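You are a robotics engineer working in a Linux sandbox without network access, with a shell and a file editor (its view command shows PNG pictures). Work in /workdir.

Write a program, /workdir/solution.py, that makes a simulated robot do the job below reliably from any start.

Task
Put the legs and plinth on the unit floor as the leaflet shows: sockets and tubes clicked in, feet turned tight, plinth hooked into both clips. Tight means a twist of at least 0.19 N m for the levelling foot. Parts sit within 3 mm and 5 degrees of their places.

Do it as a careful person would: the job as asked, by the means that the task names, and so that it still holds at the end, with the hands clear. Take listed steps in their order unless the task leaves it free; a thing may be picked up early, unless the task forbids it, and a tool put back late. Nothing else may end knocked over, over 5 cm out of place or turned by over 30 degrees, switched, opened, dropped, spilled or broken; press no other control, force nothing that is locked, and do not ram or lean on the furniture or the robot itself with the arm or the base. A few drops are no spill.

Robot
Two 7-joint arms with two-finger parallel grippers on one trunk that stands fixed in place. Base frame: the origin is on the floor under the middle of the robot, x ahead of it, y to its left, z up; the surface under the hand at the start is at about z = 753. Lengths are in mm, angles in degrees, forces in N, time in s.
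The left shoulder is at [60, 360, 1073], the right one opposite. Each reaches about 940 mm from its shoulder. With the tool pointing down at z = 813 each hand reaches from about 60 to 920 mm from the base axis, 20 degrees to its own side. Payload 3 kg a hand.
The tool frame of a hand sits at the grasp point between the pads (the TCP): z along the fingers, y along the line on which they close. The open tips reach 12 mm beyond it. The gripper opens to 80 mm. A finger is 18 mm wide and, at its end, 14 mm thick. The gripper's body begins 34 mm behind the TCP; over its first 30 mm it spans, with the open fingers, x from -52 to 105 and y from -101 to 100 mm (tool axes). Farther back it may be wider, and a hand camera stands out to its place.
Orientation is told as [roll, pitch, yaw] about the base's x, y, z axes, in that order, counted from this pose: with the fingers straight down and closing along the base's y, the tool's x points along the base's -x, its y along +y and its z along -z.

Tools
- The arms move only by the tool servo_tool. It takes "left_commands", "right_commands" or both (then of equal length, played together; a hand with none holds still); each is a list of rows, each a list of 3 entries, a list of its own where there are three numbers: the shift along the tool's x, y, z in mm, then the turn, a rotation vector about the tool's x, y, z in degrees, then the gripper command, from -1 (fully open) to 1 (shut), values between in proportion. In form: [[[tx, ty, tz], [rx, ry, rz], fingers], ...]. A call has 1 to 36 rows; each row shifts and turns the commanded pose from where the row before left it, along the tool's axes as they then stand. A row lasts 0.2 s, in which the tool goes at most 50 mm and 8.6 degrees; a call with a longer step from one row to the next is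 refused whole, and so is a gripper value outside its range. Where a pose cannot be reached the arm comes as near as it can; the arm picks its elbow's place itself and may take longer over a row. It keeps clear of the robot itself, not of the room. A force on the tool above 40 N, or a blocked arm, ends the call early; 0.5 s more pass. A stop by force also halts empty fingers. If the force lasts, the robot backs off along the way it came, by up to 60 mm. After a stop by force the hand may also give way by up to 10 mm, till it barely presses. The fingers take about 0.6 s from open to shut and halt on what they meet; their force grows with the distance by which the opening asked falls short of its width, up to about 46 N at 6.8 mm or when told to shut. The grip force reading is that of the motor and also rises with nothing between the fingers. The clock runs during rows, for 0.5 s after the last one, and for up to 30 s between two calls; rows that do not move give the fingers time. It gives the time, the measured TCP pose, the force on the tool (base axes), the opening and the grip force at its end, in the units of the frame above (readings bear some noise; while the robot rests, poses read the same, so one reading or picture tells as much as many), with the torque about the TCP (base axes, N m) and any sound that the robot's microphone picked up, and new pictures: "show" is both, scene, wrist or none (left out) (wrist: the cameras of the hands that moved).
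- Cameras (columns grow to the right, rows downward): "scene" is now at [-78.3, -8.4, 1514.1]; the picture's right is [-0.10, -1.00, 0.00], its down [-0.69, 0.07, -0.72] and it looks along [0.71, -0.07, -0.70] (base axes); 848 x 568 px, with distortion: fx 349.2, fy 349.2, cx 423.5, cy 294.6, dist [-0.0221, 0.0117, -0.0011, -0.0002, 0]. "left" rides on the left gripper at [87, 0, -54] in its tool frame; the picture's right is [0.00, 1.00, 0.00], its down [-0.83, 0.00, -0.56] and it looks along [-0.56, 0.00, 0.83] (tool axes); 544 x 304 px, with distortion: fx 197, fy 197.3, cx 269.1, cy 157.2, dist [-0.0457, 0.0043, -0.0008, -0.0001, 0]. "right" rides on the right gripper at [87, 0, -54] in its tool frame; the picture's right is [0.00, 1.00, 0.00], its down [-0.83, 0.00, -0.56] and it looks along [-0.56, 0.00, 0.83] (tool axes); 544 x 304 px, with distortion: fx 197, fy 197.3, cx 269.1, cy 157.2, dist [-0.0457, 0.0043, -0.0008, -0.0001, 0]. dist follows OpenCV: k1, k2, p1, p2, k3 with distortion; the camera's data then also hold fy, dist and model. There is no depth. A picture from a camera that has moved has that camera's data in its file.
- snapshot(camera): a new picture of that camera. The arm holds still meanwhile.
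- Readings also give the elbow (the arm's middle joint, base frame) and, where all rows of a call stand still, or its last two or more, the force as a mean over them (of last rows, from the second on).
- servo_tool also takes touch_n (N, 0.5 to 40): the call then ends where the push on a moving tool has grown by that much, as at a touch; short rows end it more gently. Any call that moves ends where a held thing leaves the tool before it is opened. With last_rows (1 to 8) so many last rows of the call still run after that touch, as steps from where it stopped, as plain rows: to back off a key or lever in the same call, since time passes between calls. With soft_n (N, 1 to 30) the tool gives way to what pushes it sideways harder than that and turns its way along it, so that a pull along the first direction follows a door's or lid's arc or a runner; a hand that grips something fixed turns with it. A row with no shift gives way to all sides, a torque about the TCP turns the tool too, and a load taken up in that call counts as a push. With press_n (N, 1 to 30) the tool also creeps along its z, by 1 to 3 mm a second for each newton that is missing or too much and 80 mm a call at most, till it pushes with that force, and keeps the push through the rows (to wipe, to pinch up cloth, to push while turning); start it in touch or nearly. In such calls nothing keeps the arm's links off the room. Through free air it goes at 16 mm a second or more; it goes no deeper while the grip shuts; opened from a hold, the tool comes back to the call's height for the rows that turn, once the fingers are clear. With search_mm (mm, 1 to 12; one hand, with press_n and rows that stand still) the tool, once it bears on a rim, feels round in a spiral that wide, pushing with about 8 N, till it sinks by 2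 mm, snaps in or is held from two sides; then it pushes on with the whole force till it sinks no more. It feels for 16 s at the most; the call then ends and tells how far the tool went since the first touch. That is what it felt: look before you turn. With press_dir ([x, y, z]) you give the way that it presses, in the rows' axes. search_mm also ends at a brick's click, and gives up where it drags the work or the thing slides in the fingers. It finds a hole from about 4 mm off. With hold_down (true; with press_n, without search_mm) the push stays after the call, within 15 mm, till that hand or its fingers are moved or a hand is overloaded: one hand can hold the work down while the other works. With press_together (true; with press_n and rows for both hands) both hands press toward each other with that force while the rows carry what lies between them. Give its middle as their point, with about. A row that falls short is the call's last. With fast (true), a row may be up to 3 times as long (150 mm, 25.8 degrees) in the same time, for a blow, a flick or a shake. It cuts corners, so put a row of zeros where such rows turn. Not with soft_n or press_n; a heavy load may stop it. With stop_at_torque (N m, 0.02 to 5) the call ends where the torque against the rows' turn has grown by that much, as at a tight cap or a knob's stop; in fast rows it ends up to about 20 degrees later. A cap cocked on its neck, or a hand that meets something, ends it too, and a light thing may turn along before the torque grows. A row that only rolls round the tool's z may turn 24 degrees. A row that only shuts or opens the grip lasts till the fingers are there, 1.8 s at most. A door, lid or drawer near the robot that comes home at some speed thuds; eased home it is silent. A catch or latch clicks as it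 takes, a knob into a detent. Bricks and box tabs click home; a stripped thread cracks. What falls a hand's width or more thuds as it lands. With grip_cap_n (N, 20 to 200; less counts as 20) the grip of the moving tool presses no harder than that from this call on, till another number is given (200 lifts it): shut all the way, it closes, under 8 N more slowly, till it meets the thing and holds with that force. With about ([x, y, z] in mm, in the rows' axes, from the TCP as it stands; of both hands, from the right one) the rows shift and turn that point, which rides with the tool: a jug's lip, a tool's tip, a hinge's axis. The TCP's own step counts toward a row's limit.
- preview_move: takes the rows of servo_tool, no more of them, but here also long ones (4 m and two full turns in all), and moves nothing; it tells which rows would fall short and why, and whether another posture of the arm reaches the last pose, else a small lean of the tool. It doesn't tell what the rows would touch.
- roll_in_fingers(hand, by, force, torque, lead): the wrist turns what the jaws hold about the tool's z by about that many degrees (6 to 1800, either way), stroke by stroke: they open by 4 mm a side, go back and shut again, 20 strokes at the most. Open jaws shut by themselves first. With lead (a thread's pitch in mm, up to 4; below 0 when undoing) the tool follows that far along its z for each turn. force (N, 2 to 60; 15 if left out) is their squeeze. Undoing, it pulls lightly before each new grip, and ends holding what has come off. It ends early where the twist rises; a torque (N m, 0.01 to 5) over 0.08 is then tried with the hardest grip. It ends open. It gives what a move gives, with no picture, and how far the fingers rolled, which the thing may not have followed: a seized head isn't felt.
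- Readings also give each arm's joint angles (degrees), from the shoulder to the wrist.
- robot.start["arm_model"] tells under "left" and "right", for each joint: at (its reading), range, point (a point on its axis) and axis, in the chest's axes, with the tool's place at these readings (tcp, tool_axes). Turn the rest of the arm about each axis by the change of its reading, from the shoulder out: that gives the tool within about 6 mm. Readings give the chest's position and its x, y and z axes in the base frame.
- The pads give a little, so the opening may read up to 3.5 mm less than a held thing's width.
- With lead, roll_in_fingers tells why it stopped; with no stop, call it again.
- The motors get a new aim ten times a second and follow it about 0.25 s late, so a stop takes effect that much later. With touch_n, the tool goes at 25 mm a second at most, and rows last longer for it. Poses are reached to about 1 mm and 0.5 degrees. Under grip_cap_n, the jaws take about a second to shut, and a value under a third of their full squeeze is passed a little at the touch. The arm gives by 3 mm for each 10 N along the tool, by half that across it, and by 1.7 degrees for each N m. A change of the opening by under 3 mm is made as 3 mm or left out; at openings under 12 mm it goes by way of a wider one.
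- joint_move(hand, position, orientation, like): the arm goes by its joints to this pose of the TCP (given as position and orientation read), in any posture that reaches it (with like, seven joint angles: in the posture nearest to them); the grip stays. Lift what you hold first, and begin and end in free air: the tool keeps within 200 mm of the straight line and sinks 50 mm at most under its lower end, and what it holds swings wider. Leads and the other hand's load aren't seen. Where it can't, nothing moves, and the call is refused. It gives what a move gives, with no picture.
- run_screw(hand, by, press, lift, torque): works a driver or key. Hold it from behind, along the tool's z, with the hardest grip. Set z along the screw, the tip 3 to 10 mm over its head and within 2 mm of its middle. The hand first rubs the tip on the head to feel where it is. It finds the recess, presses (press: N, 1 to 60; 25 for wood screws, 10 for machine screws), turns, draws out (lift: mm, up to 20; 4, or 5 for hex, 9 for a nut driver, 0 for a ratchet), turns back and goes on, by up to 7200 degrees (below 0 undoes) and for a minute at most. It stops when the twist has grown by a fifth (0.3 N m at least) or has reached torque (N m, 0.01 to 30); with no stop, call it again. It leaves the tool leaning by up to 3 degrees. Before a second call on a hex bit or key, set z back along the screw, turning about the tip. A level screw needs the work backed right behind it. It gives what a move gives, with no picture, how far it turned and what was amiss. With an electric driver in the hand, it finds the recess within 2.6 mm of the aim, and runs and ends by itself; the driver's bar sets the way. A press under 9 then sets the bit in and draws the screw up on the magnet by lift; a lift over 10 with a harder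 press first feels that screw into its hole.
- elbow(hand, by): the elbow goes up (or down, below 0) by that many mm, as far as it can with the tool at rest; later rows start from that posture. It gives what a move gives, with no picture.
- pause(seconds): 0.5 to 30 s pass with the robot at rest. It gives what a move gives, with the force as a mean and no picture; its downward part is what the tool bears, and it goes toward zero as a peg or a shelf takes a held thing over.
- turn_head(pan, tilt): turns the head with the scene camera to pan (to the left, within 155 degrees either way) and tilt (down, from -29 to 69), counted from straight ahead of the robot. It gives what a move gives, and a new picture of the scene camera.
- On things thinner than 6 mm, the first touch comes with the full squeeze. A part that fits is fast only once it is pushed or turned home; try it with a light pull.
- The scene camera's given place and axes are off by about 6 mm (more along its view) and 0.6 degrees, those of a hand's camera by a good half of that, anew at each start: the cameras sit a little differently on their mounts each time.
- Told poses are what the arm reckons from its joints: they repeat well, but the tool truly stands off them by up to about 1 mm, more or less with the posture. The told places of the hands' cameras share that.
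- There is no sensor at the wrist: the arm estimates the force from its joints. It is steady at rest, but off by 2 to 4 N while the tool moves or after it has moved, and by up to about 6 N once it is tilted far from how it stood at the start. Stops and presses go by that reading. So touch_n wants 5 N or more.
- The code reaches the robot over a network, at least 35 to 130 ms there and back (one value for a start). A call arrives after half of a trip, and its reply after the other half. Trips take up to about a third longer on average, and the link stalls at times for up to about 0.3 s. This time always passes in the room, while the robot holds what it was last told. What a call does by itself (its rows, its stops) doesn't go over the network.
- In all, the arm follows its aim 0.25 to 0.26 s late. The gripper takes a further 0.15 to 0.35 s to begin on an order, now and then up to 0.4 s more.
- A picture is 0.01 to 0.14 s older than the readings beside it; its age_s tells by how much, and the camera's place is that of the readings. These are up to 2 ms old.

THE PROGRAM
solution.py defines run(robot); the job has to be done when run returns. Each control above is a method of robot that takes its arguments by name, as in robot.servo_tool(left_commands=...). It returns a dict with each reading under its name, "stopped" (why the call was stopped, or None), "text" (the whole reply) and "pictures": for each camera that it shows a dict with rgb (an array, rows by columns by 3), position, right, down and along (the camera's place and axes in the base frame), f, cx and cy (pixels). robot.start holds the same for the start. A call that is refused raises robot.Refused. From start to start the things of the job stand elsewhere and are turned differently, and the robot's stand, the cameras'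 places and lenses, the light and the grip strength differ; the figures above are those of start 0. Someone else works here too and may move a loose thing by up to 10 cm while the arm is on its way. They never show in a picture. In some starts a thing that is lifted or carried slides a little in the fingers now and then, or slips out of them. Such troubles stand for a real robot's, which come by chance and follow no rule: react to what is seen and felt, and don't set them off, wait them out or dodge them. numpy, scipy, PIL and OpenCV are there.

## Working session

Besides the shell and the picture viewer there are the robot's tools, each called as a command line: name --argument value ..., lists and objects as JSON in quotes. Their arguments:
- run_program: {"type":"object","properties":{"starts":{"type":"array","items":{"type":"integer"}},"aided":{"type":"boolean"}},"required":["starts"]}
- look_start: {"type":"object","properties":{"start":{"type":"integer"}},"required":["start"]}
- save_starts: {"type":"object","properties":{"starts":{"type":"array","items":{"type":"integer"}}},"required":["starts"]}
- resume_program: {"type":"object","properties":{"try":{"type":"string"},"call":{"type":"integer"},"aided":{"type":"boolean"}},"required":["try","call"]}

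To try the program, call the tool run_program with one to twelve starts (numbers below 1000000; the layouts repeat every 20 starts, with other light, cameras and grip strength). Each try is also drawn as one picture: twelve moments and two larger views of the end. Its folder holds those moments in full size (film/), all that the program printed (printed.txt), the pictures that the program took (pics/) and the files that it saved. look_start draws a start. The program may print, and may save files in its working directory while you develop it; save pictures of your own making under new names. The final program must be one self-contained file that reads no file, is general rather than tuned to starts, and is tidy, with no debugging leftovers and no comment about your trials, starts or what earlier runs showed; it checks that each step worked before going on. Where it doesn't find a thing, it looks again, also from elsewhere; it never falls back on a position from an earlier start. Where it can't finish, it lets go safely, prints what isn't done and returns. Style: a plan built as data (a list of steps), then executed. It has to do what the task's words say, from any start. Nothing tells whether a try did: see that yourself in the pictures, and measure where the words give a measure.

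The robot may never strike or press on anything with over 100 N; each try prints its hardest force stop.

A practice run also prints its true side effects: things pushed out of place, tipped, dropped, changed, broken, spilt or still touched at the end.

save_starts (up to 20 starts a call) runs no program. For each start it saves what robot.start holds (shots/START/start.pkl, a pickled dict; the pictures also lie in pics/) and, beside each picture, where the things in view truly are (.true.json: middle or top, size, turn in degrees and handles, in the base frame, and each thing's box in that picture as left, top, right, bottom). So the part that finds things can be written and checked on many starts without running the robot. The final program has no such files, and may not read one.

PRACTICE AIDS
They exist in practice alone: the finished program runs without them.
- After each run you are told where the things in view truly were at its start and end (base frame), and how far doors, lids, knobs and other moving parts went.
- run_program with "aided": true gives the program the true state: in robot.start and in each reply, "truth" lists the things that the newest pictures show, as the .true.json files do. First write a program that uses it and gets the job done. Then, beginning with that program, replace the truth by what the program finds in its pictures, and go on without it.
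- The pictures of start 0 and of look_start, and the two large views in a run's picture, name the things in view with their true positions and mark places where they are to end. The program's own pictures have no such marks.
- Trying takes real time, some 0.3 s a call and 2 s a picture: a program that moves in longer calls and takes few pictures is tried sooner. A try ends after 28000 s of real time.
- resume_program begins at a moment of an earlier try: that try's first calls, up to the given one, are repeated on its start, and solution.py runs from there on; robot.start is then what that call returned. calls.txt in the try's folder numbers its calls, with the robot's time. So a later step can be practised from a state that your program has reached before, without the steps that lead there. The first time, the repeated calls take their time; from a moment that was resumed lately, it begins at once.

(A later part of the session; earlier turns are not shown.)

```bash
cd /workdir && ls && wc -l src/* && cat dev/mk.sh && cat src/10_geometry.py src/15_parts.py
```

```text
dev
pics
runs
shots
solution.py
src
src_old
start0
  206 src/10_geometry.py
   64 src/15_parts.py
  349 src/20_vision.py
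  227 src/30_arm.py
  177 src/40_cell.py
  169 src/50_moves.py
  319 src/60_steps.py
 1511 total
#!/bin/sh
# dev/mk.sh [trace] [extra files]
cd /workdir; cat src/*.py > solution.py
if [ "$1" = trace ]; then shift; cat dev/trace.py "$@" >> solution.py; fi
python3 -c "import ast;ast.parse(open('solution.py').read())"; wc -l solution.py
import itertools
from dataclasses import dataclass, field, replace
from functools import cached_property

import cv2
import numpy as np
from scipy.ndimage import gaussian_filter, map_coordinates, maximum_filter
from scipy.optimize import least_squares
from scipy.spatial.transform import Rotation

# ---------------------------------------------------------------------------- geometry
# Lengths are in mm and angles in degrees. A pose is a 4 x 4 matrix.

X, Y, Z = np.eye(3)
inverse = np.linalg.inv


def length(v):
    return np.linalg.norm(v, axis=-1)


def unit(v):
    return v / length(v)[..., None]


def turn(axis, degrees):
    return Rotation.from_rotvec(np.multiply(axis, degrees), degrees=True).as_matrix()


def frame(origin=(0, 0, 0), axes=np.eye(3)):
    pose = np.eye(4)
    pose[:3, :3], pose[:3, 3] = axes, origin
    return pose


def shifted(pose, shift):
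    return frame(pose[:3, 3] + shift, pose[:3, :3])


def spun(pose, degrees):
    return pose @ frame(axes=turn(Z, degrees))


def carry(pose, points):
    return np.asarray(points, float) @ pose[:3, :3].T + pose[:3, 3]


def difference(a, b):
    """The shift and the rotation vector that take pose a to pose b, in the axes of a."""
    step = inverse(a) @ b
    return step[:3, 3], Rotation.from_matrix(step[:3, :3]).as_rotvec(degrees=True)


def axes_along(z, x_hint):
    z = unit(z)
    x = unit(x_hint - z * (x_hint @ z))
    return np.column_stack([x, np.cross(z, x), z])


def heading(v):
    return np.degrees(np.arctan2(v[..., 1], v[..., 0]))


def wrap(degrees):
    return (degrees + 180) % 360 - 180


def angle_between(a, b):
    return np.degrees(np.arccos(np.clip(unit(a) @ unit(b), -1, 1)))


def tilt_of(pose):
    return angle_between(pose[:3, 2], Z)


def grid(*ticks):
    return np.stack(np.meshgrid(*ticks, indexing="ij"), axis=-1).astype(float)


def circle(radius, z=0.0, count=32):
    angles = np.linspace(0, 2 * np.pi, count, endpoint=False)
    return np.column_stack([radius * np.cos(angles), radius * np.sin(angles), np.full(count, z)])


def spaced(low, high, step):
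    return np.linspace(low, high, int(np.ceil(abs(high - low) / step)) + 1)


@dataclass
class Box:
    low: tuple
    high: tuple

    @cached_property
    def corners(self):
        return grid(*zip(self.low, self.high)).reshape(-1, 3)

    def surface(self, step):
        points = grid(*(spaced(a, b, step) for a, b in zip(self.low, self.high))).reshape(-1, 3)
        return points[(np.isclose(points, self.low) | np.isclose(points, self.high)).any(axis=1)]

    def distance(self, points):
        out = np.maximum(self.low - points, points - self.high)
        return length(np.maximum(out, 0)) + np.minimum(out.max(axis=-1), 0)


@dataclass
class Drum:
    """A cylinder along z; with a bore it is a pipe, with a low radius a cone."""
    radius: float
    low: float
    high: float
    centre: tuple = (0, 0, 0)
    bore: float = -np.inf
    low_radius: float = 0.0

    @cached_property
    def corners(self):
        return np.vstack([circle(self.low_radius or self.radius, self.low),
                          circle(self.radius, self.high)]) + self.centre

    def surface(self, step):
        count = max(6, int(2 * np.pi * self.radius / step))
        return np.vstack([circle(self.radius, z, count) for z in spaced(self.low, self.high, step)]) + self.centre

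    def distance(self, points):
        points = points - self.centre
        r, z = length(points[..., :2]), points[..., 2]
        side, end = np.maximum(r - self.radius, self.bore - r), np.maximum(self.low - z, z - self.high)
        return np.hypot(np.maximum(side, 0), np.maximum(end, 0)) + np.minimum(np.maximum(side, end), 0)


@dataclass(eq=False)
class Shape:
    name: str
    colour: str
    solids: list
    round: bool = False                         # looks the same at any turn about its z
    tilts: tuple = (0,)                         # the tilts at which it comes to rest on a flat top
    drops: tuple = ()                           # further tilts from which, let go, it tips to a more upright one
    yaws: range = range(0, 360, 24)             # the headings to try when looking for it
    sunk: float = 0.0                           # how deep it stands in its tray
    seat: float = 0.0                           # its height over the unit floor when fitted
    entry: float = 0.0                          # how far above that it first meets what takes it
    grips: list = field(default_factory=list)
    dark_marks: tuple = ()                      # points, and the way they face, that tell it from itself flipped
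    flip: np.ndarray = None

    @cached_property
    def corners(self):
        return np.vstack([solid.corners for solid in self.solids])

    @cached_property
    def middle(self):
        return (self.corners.min(axis=0) + self.corners.max(axis=0)) / 2

    @cached_property
    def size(self):
        return float(length(self.corners - self.middle).max())

    @cached_property
    def surface(self):
        return np.vstack([solid.surface(max(12.0, self.size / 8)) for solid in self.solids])

    def resting(self, spot, tilt=0, yaw=0):
        """The pose in which it lies on a flat top with its middle over the spot."""
        axes = turn(Z, yaw) @ turn(Y, tilt)
        return frame((*(spot - axes @ self.middle)[:2], spot[2] - (self.corners @ axes[2]).min()), axes)


@dataclass(eq=False)
class Body:
    shape: Shape
    pose: np.ndarray
    ground: float = -np.inf                     # the height of the top that it stands on or in

    @property
    def middle(self):
        return carry(self.pose, self.shape.middle)

    @property
    def tilt(self):
        return tilt_of(self.pose)

    def is_toppled(self):
        return self.tilt > 45

    def at(self, pose):
        return Body(self.shape, pose, self.ground)

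    def distance(self, points):
        local = carry(inverse(self.pose), points)
        return np.min([solid.distance(local) for solid in self.shape.solids], axis=0)


def clearance(points, bodies, enough=30.0):
    """The least distance from the points to the bodies, counted up to enough."""
    low, high = points.min(axis=0), points.max(axis=0)
    for body in bodies:
        middle = body.middle
        if length(middle - np.clip(middle, low, high)) < body.shape.size + enough:
            near = points[length(points - middle) < body.shape.size + enough]
            if len(near):
                enough = min(enough, float(body.distance(near).min()))
    return enough

# ---------------------------------------------------------------------------- the things of the job
# Each part is described as it stands when fitted, with z up and x toward the plinth's side.

FINGERS_DOWN = np.diag([-1.0, 1.0, -1.0])


@dataclass(eq=False)
class Grip:
    pose: np.ndarray                # of the tool, in the part's frame
    width: float
    opening: float                  # of the fingers on their way in and out
    fits: bool                      # the part can be fitted with this grip, not only laid down anew


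def grips(point, width, opening, spins, pitches, fits=True, back=0):
    """Grips round a point of a part, with the tool's middle that far back from it."""
    return [Grip(frame(point, turn(Z, spin) @ turn(Y, pitch) @ FINGERS_DOWN) @ frame(-back * Z), width, opening, fits)
            for spin in spins for pitch in pitches]


def righting_grips(height, width, pitches, back=6):
    """Grips on a round part that has fallen over: to carry it as it lies, or to tip it toward upright."""
    return grips((0, 0, height), width, width + 18, ALL_ROUND, [*pitches, *(-pitch for pitch in pitches)], False, back)


ALL_ROUND, UPRIGHT = range(0, 360, 15), range(-30, 31, 10)
SOCKET = Shape("socket", "black", [Drum(7.5, -12, 0), Drum(29, 0, 4), Drum(20.5, 4, 26, bore=16.3)],
               round=True, tilts=(0, 29, 111, 180), drops=(50, 120), sunk=12, seat=0, entry=12,
               grips=grips((0, 0, 25), 41, 56, ALL_ROUND, UPRIGHT)
               + righting_grips(2, 58, (70, 80, 90, 111, 140, 150, 160, 180)))
TUBE = Shape("tube", "grey", [Drum(16, 0, 74, bore=10), Drum(19, 33, 36)],
             round=True, tilts=(0, 85, 95, 180), drops=(10,), sunk=10, seat=6, entry=20,
             grips=grips((0, 0, 61), 32, 50, ALL_ROUND, UPRIGHT)
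             + righting_grips(60, 32, (42, 48, 54, 75, 90, 105)) + righting_grips(14, 32, (75, 90, 105, 135, 180)),
             dark_marks=[((0, 0, 74), Z)], flip=frame((0, 0, 74), turn(X, 180)))
FOOT = Shape("foot", "black", [Drum(9, 0, 30), Drum(14, 30, 35), Drum(22, 35, 41, low_radius=14), Drum(27.5, 41, 53)],
             round=True, tilts=(0, 66, 180), drops=(86,), sunk=15, seat=50.5, entry=29.5,
             grips=grips((0, 0, 50), 54, 72, ALL_ROUND, UPRIGHT)
             + righting_grips(47, 54, (50, 66, 82)) + righting_grips(9, 18, (138, 180)))
CLIP = Shape("clip", "red", [Drum(20.3, 0, 16, bore=16.5), Box((18, -4.7, 0), (32, 4.7, 16)),
                             Drum(7.5, 0, 16, centre=(38, 0, 0))], seat=42, entry=38,
             grips=grips((0, 0, 17), 40, 56, (-30, -15, 0, 15, 30, 150, 165, 180, 195, 210), (-15, -8, 0, 8, 15))
             + grips((12.6, 0, 17.5), 65.8, 80, (90, 270), range(-24, 25, 8))
             + [grip for way in range(90, 271, 30) for grip in
                grips(turn(Z, way) @ (18.4, 0, 17), 5, 24, (way - 90, way + 90), (-15, 0, 15), fits=False)])
PLINTH = Shape("plinth", "grey", [Box((-8, y, 0), (8, y + 74.5, 98)) for y in (-149, -74.5, 0, 74.5)]
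               + [Box((-25, y - 5, 45), (-8, y + 5, 70)) for y in (-98, 98)],
               yaws=range(0, 360, 10), seat=0, entry=14,
               grips=[grip for y in (-62, 62) for grip in grips((0, y, 94), 16, 28, (-90, 90), (-35, -30, 0, 30, 35))],
               dark_marks=[((-10, y, 66), -X) for y in (-98, 98)], flip=frame(axes=turn(Z, 180)))
NEEDED = {PLINTH: 1, SOCKET: 4, FOOT: 4, TUBE: 4, CLIP: 2}
PINS = {"front left": (-21, 98, 50), "front right": (-21, -98, 50)}     # on the plinth
EYE, EYE_STALK = (38, 0, 8), [(x, 0, 8) for x in range(26, 42, 3)]      # on a clip

BOARD = 18                                                              # the thickness of the floor and the trays
FLOOR = Shape("floor", "white", [Box((-150, -150, -BOARD), (150, 150, 0))], yaws=range(-40, 50, 10))
HOLES = {"front right": (72, -98, 0), "back right": (-100, -98, 0), "back left": (-100, 98, 0), "front left": (72, 98, 0)}
PLACES = {**HOLES, "front": (131, 0, 0)}
HOLE = Shape("hole", "dark", [Drum(8, -0.1, 0)], round=True)
HOLE_PATTERN = Shape("holes", "dark", [Drum(8, -0.1, 0, centre=place) for place in HOLES.values()])
CLAMP = Shape("clamp", "red", [Box((-21, -11, 0), (21, 11, 28))])
LEAFLET = Shape("leaflet", "paper", [Box((0, y, z), (3, y + 140, z + 99)) for y in (-210, -70, 70) for z in (0, 99, 198)],
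                tilts=(27,), yaws=range(-40, 50, 10))
```

```bash
cd /workdir && cat src/20_vision.py src/30_arm.py
```

```text
# ---------------------------------------------------------------------------- seeing

FOUND = 0.55                    # the least share of an outline that has to lie on edges of the picture
CONFIRMED = 0.33                # the same for a thing that is where it is expected
CLEARLY = 0.1                   # by how much a less likely pose has to suit the pictures better
FREE, SLIDING = (5, 5, 3, 4, 4, 10), (5, 5, 0, 0, 0, 10)        # freedoms of a fit: along and about x, y, z
DIRECTIONS = circle(1, count=16)


class Trouble(Exception):
    """A step did not go as planned."""


def ramp(values, zero, one):
    return np.clip((values - zero) / (one - zero), 0, 1)


class Camera:
    """What has been learnt about a camera: how it shows white, and how it sits off its told place."""

    def __init__(self):
        self.white, self.fix = None, np.eye(4)


class View:
    def __init__(self, picture, camera, fingers=()):
        self.camera = camera
        self.matrix = np.array([[picture["f"], 0, picture["cx"]], [0, picture.get("fy", picture["f"]), picture["cy"]],
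                                [0, 0, 1]])
        axes = np.column_stack([picture["right"], picture["down"], picture["along"]])
        self.told = frame(picture["position"], Rotation.from_matrix(axes).as_matrix())
        self.rgb = cv2.undistort(picture["rgb"].astype(np.float32), self.matrix, np.array(picture.get("dist", [0.0] * 5)))
        self.blind = np.full(self.rgb.shape[:2], np.inf, np.float32)
        for corners in fingers:
            self.paint(self.blind, corners, 0)
        self.blind = cv2.erode(self.blind, np.ones((3, 3)))

    @property
    def pose(self):
        return self.told @ self.camera.fix

    def project(self, points, pose=None):
        """Columns and rows of points, and their depths."""
        pose = self.pose if pose is None else pose
        scaled = (points - pose[:3, 3]) @ (pose[:3, :3] @ self.matrix.T)
        depth = np.maximum(scaled[..., 2], 5.0)
        return scaled[..., :2] / depth[..., None], scaled[..., 2]

    def paint(self, image, corners, value):
        pixels, depth = self.project(corners)
        if depth.min() > 5:
            hull = cv2.convexHull(np.round(pixels).astype(np.int32))
            mask = cv2.fillConvexPoly(np.zeros(image.shape, np.uint8), hull, 1)
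            np.minimum(image, value, out=image, where=mask > 0)

    def colours(self, pixels):
        return np.stack([sample(self.rgb[..., channel], pixels, np.nan) for channel in range(3)], axis=-1)

    def likeness(self, colour):
        """For each pixel, from 0 to 1: how much it looks like that colour."""
        rgb = cv2.GaussianBlur(self.rgb, (0, 0), 0.7) / self.camera.white.astype(np.float32)
        light = rgb.mean(axis=2)
        red, warm = (rgb[..., 0] - rgb[..., 1]) / (light + 0.05), (rgb[..., 0] - rgb[..., 2]) / (light + 0.05)
        reddish = ramp(red, 0.35, 0.65) * ramp(warm / np.maximum(red, 0.1), 1.7, 1.4)
        if colour == "red":
            return reddish
        if colour == "black":
            return ramp(light + 0.2 * warm, 0.45, 0.3) * (1 - reddish)
        plain = ramp(warm, 0.42, 0.25)
        if colour == "grey":
            return plain * ramp(light, 0.12, 0.24) * ramp(light + 2.5 * np.minimum(warm, 0.02), 1.0, 0.7)
        zero, one = {"dark": (0.8, 0.64), "white": (0.4, 0.6), "paper": (0.12, 0.26)}[colour]
        return plain * ramp(light, zero, one)


def sample(image, pixels, outside=0.0):
    return map_coordinates(image, [pixels[..., 1], pixels[..., 0]], order=1, cval=outside)


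class Sight:
    """A view made ready to look for things of one colour among the other, known ones."""

    def __init__(self, view, colour, others):
        self.view, self.colour, self.likeness, self.response_cache = view, colour, view.likeness(colour), {}
        self.cover = np.minimum(view.blind, 1e4)        # for each pixel, the depth beyond which nothing is seen
        for body in others:
            for solid in body.shape.solids:
                corners = carry(body.pose, solid.corners)
                depth = view.project(corners.mean(axis=0))[1] - 6
                view.paint(self.cover, corners, 0 if body.shape.colour == colour else depth)
        self.cover = cv2.erode(self.cover, np.ones((5, 5)))

    def shows(self, points):
        pixels, depth = self.view.project(points)
        return pixels, (depth > 5) & (depth < sample(self.cover, pixels.round()))

    def outline(self, body):
        """Points of a body on its outline, and the outward directions there."""
        points, outward, hulls = [], [], []
        for solid in body.shape.solids:
            corners = carry(body.pose, solid.corners)
            pixels = self.view.project(corners)[0]
            first = cv2.convexHull(pixels.astype(np.float32), returnPoints=False).ravel()
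            second = np.roll(first, -1)
            sides = pixels[second] - pixels[first]
            normals, ends = unit(sides + 1e-9)[:, ::-1] * (1, -1), np.cumsum(length(sides))
            stations = np.linspace(0, ends[-1], int(np.clip(ends[-1] / 3, 8, 70)), endpoint=False)
            side = np.searchsorted(ends, stations, side="right")
            back = ((ends[side] - stations) / length(sides)[side])[:, None]
            points.append(back * corners[first[side]] + (1 - back) * corners[second[side]])
            outward.append(normals[side])
            hulls.append((normals, (normals * pixels[first]).sum(axis=1)))
        points, outward = np.vstack(points), np.vstack(outward)
        beside = self.view.project(points)[0] + 1.5 * outward
        keep = np.all([(beside @ normals.T - offsets).max(axis=1) > 0 for normals, offsets in hulls], axis=0)
        keep &= points[:, 2] > body.ground - 1.5
        return points[keep], outward[keep]

    def borders(self, inside, outside):
        """How well the colours on the two sides of an edge suit the outline of the sought thing."""
        return inside * (1 - (0.35 if self.colour == "grey" else 0.75) * outside)

    def responses(self, slack):
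        """For each outward direction and pixel: how much it looks like an outline within slack pixels."""
        if not self.response_cache:
            smooth = cv2.GaussianBlur(self.view.rgb, (0, 0), 0.8) / self.view.camera.white.astype(np.float32)
            down, right = np.gradient(smooth, axis=(0, 1))
            slopes = [length(right * x + down * y) for x, y, _ in DIRECTIONS[:len(DIRECTIONS) // 2].tolist()] * 2
            self.response_cache[0] = [
                ramp(slopes[k] - slopes[k - len(slopes) // 4], 0.01, 0.05)
                * self.borders(*(np.roll(self.likeness, np.round(way * direction[1::-1]).astype(int), (0, 1))
                                 for way in (2.4, -2.4))) for k, direction in enumerate(DIRECTIONS)]
        if slack not in self.response_cache:
            disc = cv2.getStructuringElement(cv2.MORPH_ELLIPSE, (2 * slack + 1,) * 2)
            self.response_cache[slack] = np.array([cv2.blur(cv2.dilate(response, disc), (slack | 1,) * 2)
                                                   for response in self.response_cache[0]])
        return self.response_cache[slack]

    def support(self, body, shifts, slack_mm):
        """For each shift of the body: how much of its outline the picture bears out, and how much of it shows."""
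        points, outward = self.outline(body)
        pixels, shown = self.shows(points + shifts[:, None])
        slack = slack_mm * self.view.matrix[0, 0] / length(body.middle - self.view.pose[:3, 3])
        responses = self.responses(int(np.clip(np.round(slack), 1, 10)))
        columns, rows = np.moveaxis(np.round(pixels * shown[..., None]).astype(int), -1, 0)
        borne = responses[np.argmax(outward @ DIRECTIONS[:, :2].T, axis=1), rows, columns]
        return (borne * shown).sum(axis=1), shown.sum(axis=1) + 0.1 * len(points) + 1

    def edges(self, body, reach):
        """The outline's points that show, their outward directions, the edges that lie nearest, their strengths."""
        points, outward = self.outline(body)
        pixels, shown = self.shows(points)
        points, outward, pixels = points[shown], outward[shown], pixels[shown]
        offsets = np.arange(-reach - 2.5, reach + 2.6, 0.5)
        line = pixels[:, None] + outward[:, None] * offsets[:, None]
        colours, likeness, offsets = self.view.colours(line) / self.view.camera.white, sample(self.likeness, line), offsets[5:-5]
        slope = np.nan_to_num(length(colours[:, 6:-4] - colours[:, 4:-6]))
        fitting = self.borders(likeness[:, :-10], likeness[:, 10:])
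        best = np.argmax(np.sqrt(slope) * fitting * (1 - 0.4 * (offsets / reach) ** 2), axis=1)
        near = np.abs(offsets - offsets[best, None]) <= 2
        weights = near * np.maximum(slope - 0.6 * (near * slope).max(axis=1, keepdims=True), 0) + 1e-9 * near
        found = (weights * offsets).sum(axis=1) / weights.sum(axis=1)
        strength = (ramp(slope, 0.015, 0.045) * ramp(fitting, 0.1, 0.55))[np.arange(len(best)), best]
        return points, outward, pixels + outward * found[:, None], strength


def shift_onto(body, sights, shifts, slack_mm):
    """Moves the body by that one of the shifts which suits the pictures best, and tells how well."""
    borne, shown = np.sum([sight.support(body, shifts, slack_mm) for sight in sights], axis=0)
    best = np.argmax(borne / shown)
    body.pose = shifted(body.pose, shifts[best])
    return borne[best] / shown[best]


def fit(body, sights, freedom, axes=np.eye(3)):
    """Draws the body onto the edges in the pictures, and tells the share of its outline that then lies on them.

    Its freedom is how far it may be off, along and about the given axes."""
    start, pivot, freedom = body.pose, body.middle, np.array(freedom, float)

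    def motion(amounts):
        move = amounts * freedom
        return frame(pivot + axes @ move[:3], turn(axes @ move[3:], 1)) @ frame(-pivot)

    def misses(amounts, marks, since):
        step = motion(amounts) @ inverse(motion(since))
        return np.concatenate([((sight.view.project(carry(step, points))[0] - edge) * outward).sum(axis=1)
                               for sight, (points, outward, edge, _) in zip(sights, marks)])

    amounts = np.zeros(6)
    for reach in (6, 4, 3, 2):
        marks, since = [sight.edges(body, reach) for sight in sights], amounts
        strength = np.concatenate([mark[3] for mark in marks])
        amounts = least_squares(lambda a: np.r_[strength * np.arcsinh(misses(a, marks, since) / (0.25 * reach)) / 2, a],
                                amounts, method="lm", ftol=1e-3).x
        body.pose = motion(amounts) @ start
    return float((strength * ramp(np.abs(misses(amounts, marks, since)), 1.8, 0.8)).sum() / (len(strength) + 10))


def coloured_share(sights, points):
    """For each row of points: the share of those in view that have the sought colour."""
    total, count = 0, 0
    for sight in sights:
        pixels, shown = sight.shows(points)
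        total, count = total + shown * sample(sight.likeness, pixels), count + shown
    return total.sum(axis=-1) / np.maximum(count.sum(axis=-1), points.shape[-2] / 2)


def likely_spots(sights, area, heights, size):
    """Places in the area where the sought colour shows from all sides, the clearest first."""
    step = size / 8
    points = grid(spaced(area[0][0], area[1][0], step), spaced(area[0][1], area[1][1], step), heights)
    total, count = 0, 0
    for sight in sights:
        pixels, shown = sight.shows(points)
        total, count = total + shown * sample(sight.likeness, pixels), count + shown
    share = gaussian_filter(total / np.maximum(count, min(2, len(sights))), (3, 3, 0), mode="constant").max(axis=2)
    peaks = (share == maximum_filter(share, 7)) & (share > 0.25)
    return points[peaks][np.argsort(-share[peaks]), 0, :2]


def match(body, sights, freedom, axes=np.eye(3)):
    """Fits the body, and tells from 0 to 1 how well the pictures bear it out."""
    return (fit(body, sights, freedom, axes) + shift_onto(body, sights, np.zeros((1, 3)), 0)) / 2


def best_match(guesses, sights, spread, freedom, axes=np.eye(3)):
    """Of some guesses at one thing, each up to spread off along the first two axes, the best and how good it is."""
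    ticks = np.linspace(-spread, spread, 11)
    shifts = grid(ticks, ticks, [0]).reshape(-1, 3) @ axes.T
    guesses = sorted(guesses, key=lambda guess: -shift_onto(guess, sights, shifts, spread / 8))[:14]
    guesses = sorted(guesses, key=lambda guess: -shift_onto(guess, sights, shifts / 4, spread / 24))[:5]
    scores = [match(guess, sights, freedom, axes) for guess in guesses]
    return guesses[int(np.argmax(scores))], max(scores)


def match_expected(guesses, sights, spread, freedom, axes=np.eye(3), share=0.3):
    """As best_match, but it stays with the first guess, under a share of the freedom, unless another is clearly better."""
    expected = guesses[0].at(guesses[0].pose)
    quality = match(expected, sights, share * np.array(freedom), axes)
    other, better = best_match(guesses, sights, spread, freedom, axes)
    return (other, better) if better > quality + CLEARLY else (expected, quality)


def right_way_round(body, sights):
    """Flips a body whose outline is nearly the same both ways, where its dark marks say so."""
    def evidence(pose):
        total = 0.0
        for sight in sights:
            light = sight.view.rgb.mean(axis=2)
            points, outward = sight.outline(body)
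            pixels, shown = sight.shows(points)
            for point, facing in body.shape.dark_marks:
                mark = carry(pose, point)
                pixel, seen = sight.shows(mark[None])
                squareness = (pose[:3, :3] @ facing) @ unit(sight.view.pose[:3, 3] - mark)
                if seen[0] and squareness > 0.25 and shown.any():
                    own = np.median(sample(light, (pixels - 2.5 * outward)[shown]))
                    total += squareness * (0.75 - sample(light, pixel)[0] / own)
        return total

    if body.shape.dark_marks:
        body.pose = max(body.pose, body.pose @ body.shape.flip, key=evidence)


def settle(body, sights, levels):
    """Puts a body in the nearest of its ways to lie, unless the pictures clearly show it otherwise."""
    shape, middle, axes = body.shape, body.middle, body.pose[:3, :3]
    yaw = heading(axes[:, 2] if shape.round or shape.tilts[0] else axes[:, 0])
    if shape.round:
        axes = turn(Z, yaw) @ turn(Y, body.tilt)
        body.pose = frame(middle - axes @ shape.middle, axes)
    ways = [way for way in ways_to_lie(shape, middle[:2], levels, [yaw]) if abs(way.tilt - body.tilt) < 20]
    if ways:
        way, settled = best_match(ways, sights, 0.3 * shape.size, SLIDING)
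        if settled > match(body, sights, FREE) - CLEARLY:
            body.pose, body.ground = way.pose, way.ground


def ways_to_lie(shape, spot, levels, yaws=None):
    """The poses that a loose thing may have at a spot: in its tray, or at rest on a top of one of the levels."""
< truncated lines 283-297 >
... body.middle[2]])) > 5 for body, quality in found):
            ways = [way for shape in shapes for way in ways_to_lie(shape, spot, levels)]
            found += [best_match(list(alike), sights, 0.55 * size, FREE)
                      for _, alike in itertools.groupby(sorted(ways, key=Body.is_toppled), Body.is_toppled)]
    ranked = [(quality - CLEARLY * body.is_toppled(), body) for body, quality in found if quality > FOUND]
    kept = []
    for quality, body in sorted(ranked, key=lambda entry: -entry[0]):
        if all(length(body.middle - other.middle) > 0.8 * size for _, other in kept):
            right_way_round(body, sights)
            settle(body, sights, levels)
            kept.append((quality, body))
    return kept


def white_of(views, floor):
    points = carry(floor.pose, grid(spaced(-100, 100, 20), spaced(-100, 100, 20), [0]).reshape(-1, 3))
    return np.nanmedian(np.vstack([view.colours(view.project(points)[0]) for view in views]), axis=0)


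def calibrate(views, floor):
    """Corrects the floor's pose on its level and the cameras' mounts together, till all views agree on the holes."""
    sights = [Sight(view, "dark", []) for view in views]
    ticks = spaced(-56, 56, 4)
    shifts = grid(ticks, ticks, [0]).reshape(-1, 3)
    rough = max((Body(HOLE_PATTERN, spun(floor.pose, yaw)) for yaw in (0, 90)),
                key=lambda pattern: shift_onto(pattern, sights, shifts, 5)).pose
    marks = []
    for sight, place in itertools.product(sights, HOLES.values()):
        hole, quality = best_match([Body(HOLE, rough @ frame(place))], [sight], 10, (3, 3, 0, 0, 0, 0))
        if quality > FOUND:
            marks.append((sight.view, place, sight.view.project(hole.middle)[0]))
    cameras = list(dict.fromkeys(view.camera for view in views))
    if any(sum(view.camera is camera for view, _, _ in marks) < 10 for camera in cameras):
        raise Trouble("the holes of the floor do not show")

    def misses(amounts):
        floor.pose = spun(shifted(rough, (*amounts[:2], 0)), amounts[2])
        mounts = amounts[3:].reshape(-1, 6)
        for camera, mount in zip(cameras, mounts):
            camera.fix = frame(3 * mount[:3], turn(mount[3:], 0.4))
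        return np.r_[np.concatenate([np.arcsinh((view.project(carry(floor.pose, place))[0] - pixel) / 0.4)
                                     for view, place, pixel in marks]), mounts.ravel()]

    solved = least_squares(misses, np.zeros(3 + 6 * len(cameras)))
    if np.median(np.abs(misses(solved.x))) > 1.5:
        raise Trouble("the views do not agree on the holes of the floor")

    # The holes look the same turned half round; the floor's edges tell the plinth's side, where the margin is wide.
    sights = [Sight(view, "white", []) for view in views]
    half_round = frame(2 * HOLE_PATTERN.middle * (1, 1, 0), turn(Z, 180))
    floor.pose = max(floor.pose, floor.pose @ half_round,
                     key=lambda pose: shift_onto(floor.at(pose), sights, np.zeros((1, 3)), 2))


# ---------------------------------------------------------------------------- the arms

ROW_MM, CARRY_MM, ROW_DEGREES, ROLL_DEGREES, MAX_ROWS = 45.0, 30.0, 8.0, 23.0, 36
STILL = (np.zeros(3), np.zeros(3))
HAND = np.vstack([Box((-20, -102, -110), (20, 102, -34)).surface(17),       # housing
                  Box((-52, -16, -83), (-29, 16, -47)).surface(16),         # box on its back
                  Box((80, -16, -80), (111, 16, -50)).surface(16),          # camera
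                  Box((33, -5, -92), (80, 5, -68)).surface(16),             # its stalk
                  circle(46, -110, 16), circle(88, -120, 24)])              # flange and handle
HAND_ROOM = Shape("hand", "white", [Box((-52, -102, -130), (111, 102, -34)), Drum(110, -330, -130)])
FINGERTIP = 12
PAD = Box((-9, 0, -6), (9, 14, FINGERTIP))
FINGER = np.vstack([PAD.surface(7), *(grid((-10, 0, 10), (outer - 8, outer), [z]).reshape(-1, 3)
                                      for outer, z in ((18, -12), (22, -17), (26, -23), (26, -32)))])
FINGER_OUTLINES = [PAD.corners,
                   np.vstack([Box((-9, 6, -6), (9, 16, 12)).corners, Box((-11, 10, -40), (11, 40, -22)).corners])]
CAMERA_AT, CLEAR_VIEW = np.array([87, 0, -54]), turn(Y, -24) @ Z            # in the tool's frame


def both_fingers(points, opening):
    one = points + Y * opening / 2
    return [one, one * (1, -1, 1)]


class Arm:
    def __init__(self, cell, name):
        self.cell, self.robot, self.name = cell, cell.robot, name
        self.side = 1 if name == "left" else -1
        start = self.robot.start
        model = start["arm_model"][name]
        point, axis = np.array(model["point"]), np.array(model["axis"])
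        self.shoulder = np.array(start["chest position"]) + point[0] @ np.array(start["chest axes"])
        self.span = length(point[3] - point[1]) + length(point[5] - point[3])
        to_tcp = np.array(model["tcp"]) - point[5]
        self.hand_length, self.wrist_offset = abs(to_tcp @ axis[6]), length(np.cross(to_tcp, axis[6]))
        self.twist_range = np.sort(-self.side * np.array(model["range"][6])) + (14, -14)
        self.camera = Camera()
        self.aim = self.pose                            # the commanded pose
        self.asked_opening = float(self.read("opening"))
        self.held, self.grip = None, None               # the part in the fingers, and how it lies in them

    def read(self, what):
        return np.array(self.cell.reading[f"{self.name}_{what}"], float)

    @property
    def pose(self):
        angles = Rotation.from_euler("xyz", self.read("orientation"), degrees=True)
        return frame(self.read("position"), angles.as_matrix() @ FINGERS_DOWN)

    def look(self):
        picture = self.robot.snapshot(camera=self.name)["pictures"][self.name]
        return View(picture, self.camera, [carry(self.pose, finger) for outline in FINGER_OUTLINES
                                           for finger in both_fingers(outline, self.read("opening"))])

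    # -- what the arm can reach; these take one pose or an array of them

    def wrist(self, pose):
        along = pose[..., :3, 2]
        flange = pose[..., :3, 3] - self.hand_length * along
        return flange + self.wrist_offset * unit(np.cross(np.cross(along, self.shoulder - flange), along))

    def spare_reach(self, pose):
        return self.span - length(self.wrist(pose) - self.shoulder)

    def twist(self, pose):
        """The last joint's angle: how far the tool is turned about its z from camera-toward-shoulder."""
        toward = np.einsum("...i,...ij->...j", self.shoulder - pose[..., :3, 3], pose[..., :3, :3])
        middle = self.twist_range.mean()
        return middle + wrap(-heading(toward) - middle)

    def strain(self, pose):
        """How awkward a pose is; infinite where it is out of reach."""
        lean, twist, spare = angle_between(pose[..., :3, 2], -Z), self.twist(pose), self.spare_reach(pose)
        within = (lean < 55) & (spare > 0.5) & (twist > self.twist_range[0]) & (twist < self.twist_range[1])
        return np.where(within, (lean / 20) ** 2 + (twist / 100) ** 2 + 30 / (np.abs(spare) + 10), np.inf)

    # -- poses and the room that they take

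    def posed(self, position, direction=-Z, twist=0.0):
        position = np.asarray(position, float)
        return spun(frame(position, axes_along(direction, self.shoulder - position)), twist)

    def viewing(self, target, distance, lean, twist):
        """The pose from which the camera has the target in the clear part of its picture."""
        outward = unit((target - self.shoulder) * (1, 1, 0))
        axes = self.posed(target, turn(np.cross(outward, Z), lean) @ -Z, twist)[:3, :3]
        return frame(target - axes @ (CAMERA_AT + distance * CLEAR_VIEW), axes)

    def room(self, poses, opening, obstacles):
        """The least distance from the hand to the obstacles; the fingers, better known, may come 5 mm closer."""
        hand = np.vstack([np.vstack([carry(pose, HAND), self.wrist(pose) + circle(55, -68, 8)]) for pose in poses])
        fingers = np.vstack([carry(pose, finger) for pose in poses for finger in both_fingers(FINGER, opening)])
        return min(clearance(hand, obstacles), clearance(fingers, obstacles) + 5)

    def crossing(self, start, goal, height):
        """Poses from over start to over goal; the last joint turns the way that it has room for."""
        first, last = self.twist(start), self.twist(goal)
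        count = 1 + int(max(length((goal - start)[:2, 3]) / (CARRY_MM - 2),
                            max(length(difference(start, goal)[1]), abs(last - first)) / (ROW_DEGREES - 1)))
        poses = []
        for share in np.linspace(0, 1, count + 1):
            mix = (1 - share) * start + share * goal
            pose = self.posed((*mix[:2, 3], height), mix[:3, 2], (1 - share) * first + share * last)
            inward = unit((self.shoulder - pose[:3, 3]) * (1, 1, 0))
            poses.append(shifted(pose, 1.1 * max(0.0, -self.spare_reach(pose)) * inward))
        return poses

    def can_reach(self, *goals):
        """Asks the robot whether the arm gets to these poses, one after the other."""
        poses = [self.aim]
        for goal in goals:
            poses += self.crossing(poses[-1], goal, goal[2, 3] + 60)[4::4] + [goal]
        rows = self.rows([difference(a, b) for a, b in zip(poses, poses[1:])])
        return "fall short" not in self.robot.preview_move(**rows)["text"]

    # -- moving

    def rows(self, steps):
        fingers = float(np.clip(1 - self.asked_opening / 40, -1, 1))
        return {self.name + "_commands": [[shift.tolist(), rotation.tolist(), fingers] for shift, rotation in steps]}

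    def send(self, steps, **options):
        """Plays steps of (shift, turn) with the grip as it is asked now, and tells why they stopped, if they did."""
        reply = self.cell.reading = self.robot.servo_tool(**self.rows(steps), **options)
        self.cell.heard += str(reply.get("heard", ""))
        for shift, rotation in steps:
            self.aim = self.aim @ frame(shift, turn(rotation, 1))
        if reply["stopped"] or "press_n" in options:
            self.aim = self.pose
        if self.held:
            self.held.pose = self.pose @ inverse(self.grip.pose)
            if "left the tool" in str(reply["stopped"]) or self.read("opening") < self.grip.width / 2:
                part, self.held = self.held, None
                self.cell.lose(part, f"the {part.shape.name} slipped out of the {self.name} hand")
        return reply["stopped"]

    def set_opening(self, opening):
        if opening != self.asked_opening:
            self.asked_opening = opening
            self.send([STILL])

    def steps_through(self, poses, row_mm):
        here, steps = self.aim, []
        for goal in poses:
            shift, rotation = difference(here, goal)
            count = int(np.ceil(max(length(shift) / row_mm, length(rotation) / ROW_DEGREES, 0.1)))
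            steps += [(shift @ turn(rotation, k / count) / count, rotation / count) for k in range(count)]
            here = goal
        return steps

    def glide(self, *poses, row_mm=None):
        """Straight lines through free air, and a correction where the last pose was missed."""
        for _ in range(3):
            steps = self.steps_through(poses, row_mm or (CARRY_MM if self.held else ROW_MM)) + [STILL]
            for first in range(0, len(steps), MAX_ROWS):
                stopped = self.send(steps[first:first + MAX_ROWS])
                if stopped:
                    raise Trouble(f"the {self.name} arm was stopped on its way ({stopped})")
            miss = max(map(length, difference(self.pose, poses[-1])))
            if miss < 1.5:
                return
            self.aim, poses = self.pose, poses[-1:]
        if miss > 3:
            raise Trouble(f"the {self.name} arm does not reach its aim")

    def travel(self, goal):
        """Up, across and down to the goal, as low as the things on the bench allow."""
        start, obstacles = self.aim, self.cell.obstacles(self)
        lowest = max(start[2, 3], goal[2, 3])
        for height in np.arange(lowest, lowest + 300, 10):
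            poses = self.crossing(start, goal, height)
            load = [carry(pose @ inverse(self.grip.pose), self.held.shape.surface) for pose in poses] if self.held else []
            if self.room(poses, self.read("opening"), obstacles) > 14 and not (load and clearance(np.vstack(load), obstacles) < 10):
                rise = poses[:1] if height > start[2, 3] + 1 else []
                return self.glide(*rise, *poses[1:-1], *(poses[-1:] if height > goal[2, 3] + 1 else []), goal)
        raise Trouble(f"there is no free way for the {self.name} arm")

    def park(self):
        rest = self.posed(self.shoulder + (360, self.side * 240, -50))
        if length(self.aim[:3, 3] - rest[:3, 3]) > 30:
            self.travel(rest)

    def look_round(self, target, stations):
        """Views of a spot from stations of (distance, lean, twist), or from as near to them as the arm can get."""
        views = []
        for distance, lean, twist in stations:
            poses = (self.viewing(target, distance + back, lean + more, twist) for back in (0, 60) for more in (0, 15, 30))
            pose = next((pose for pose in poses if self.spare_reach(pose) > 15
                         and self.room([pose], self.read("opening"), self.cell.obstacles(self)) > 25
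                         and self.can_reach(pose)), None)
            if pose is not None:
                self.travel(pose)
                views.append(self.look())
        return views

    # -- touching

    def feel(self, depth, force=7):
        """Goes slowly down, by that depth at most, and tells whether it touched something."""
        return self.send(self.steps_through([shifted(self.aim, -depth * Z)], 5.0) + [STILL], touch_n=force)

    def press(self, force, steps=(STILL,) * 3, **options):
        """Pushes straight down, however the hand leans."""
        return self.send(steps, press_n=force, press_dir=(-Z @ self.pose[:3, :3]).tolist(), **options)

    def sink(self, force):
        """Goes down under that push till it gets no further."""
        for _ in range(6):
            before = self.pose[2, 3]
            self.press(force, (STILL,) * 7)
            if self.pose[2, 3] > before - 1.5:
                return

    def push(self, force):
        """Presses on what it touches already, and gives way sideways so that nothing jams."""
        self.press(force, (STILL,) * 8, soft_n=3)

    def ease(self):
        """Takes back a push, so that the hand stays where it is when the fingers open."""
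        if self.read("contact_force")[2] > 7:
            self.press(4, (STILL,) * 5, soft_n=4)

    def roll(self, degrees, row_degrees=ROLL_DEGREES, **options):
        count = int(np.ceil(abs(degrees) / row_degrees + 1e-6))
        return self.send([(np.zeros(3), Z * degrees / count)] * count + [STILL], **options)
```

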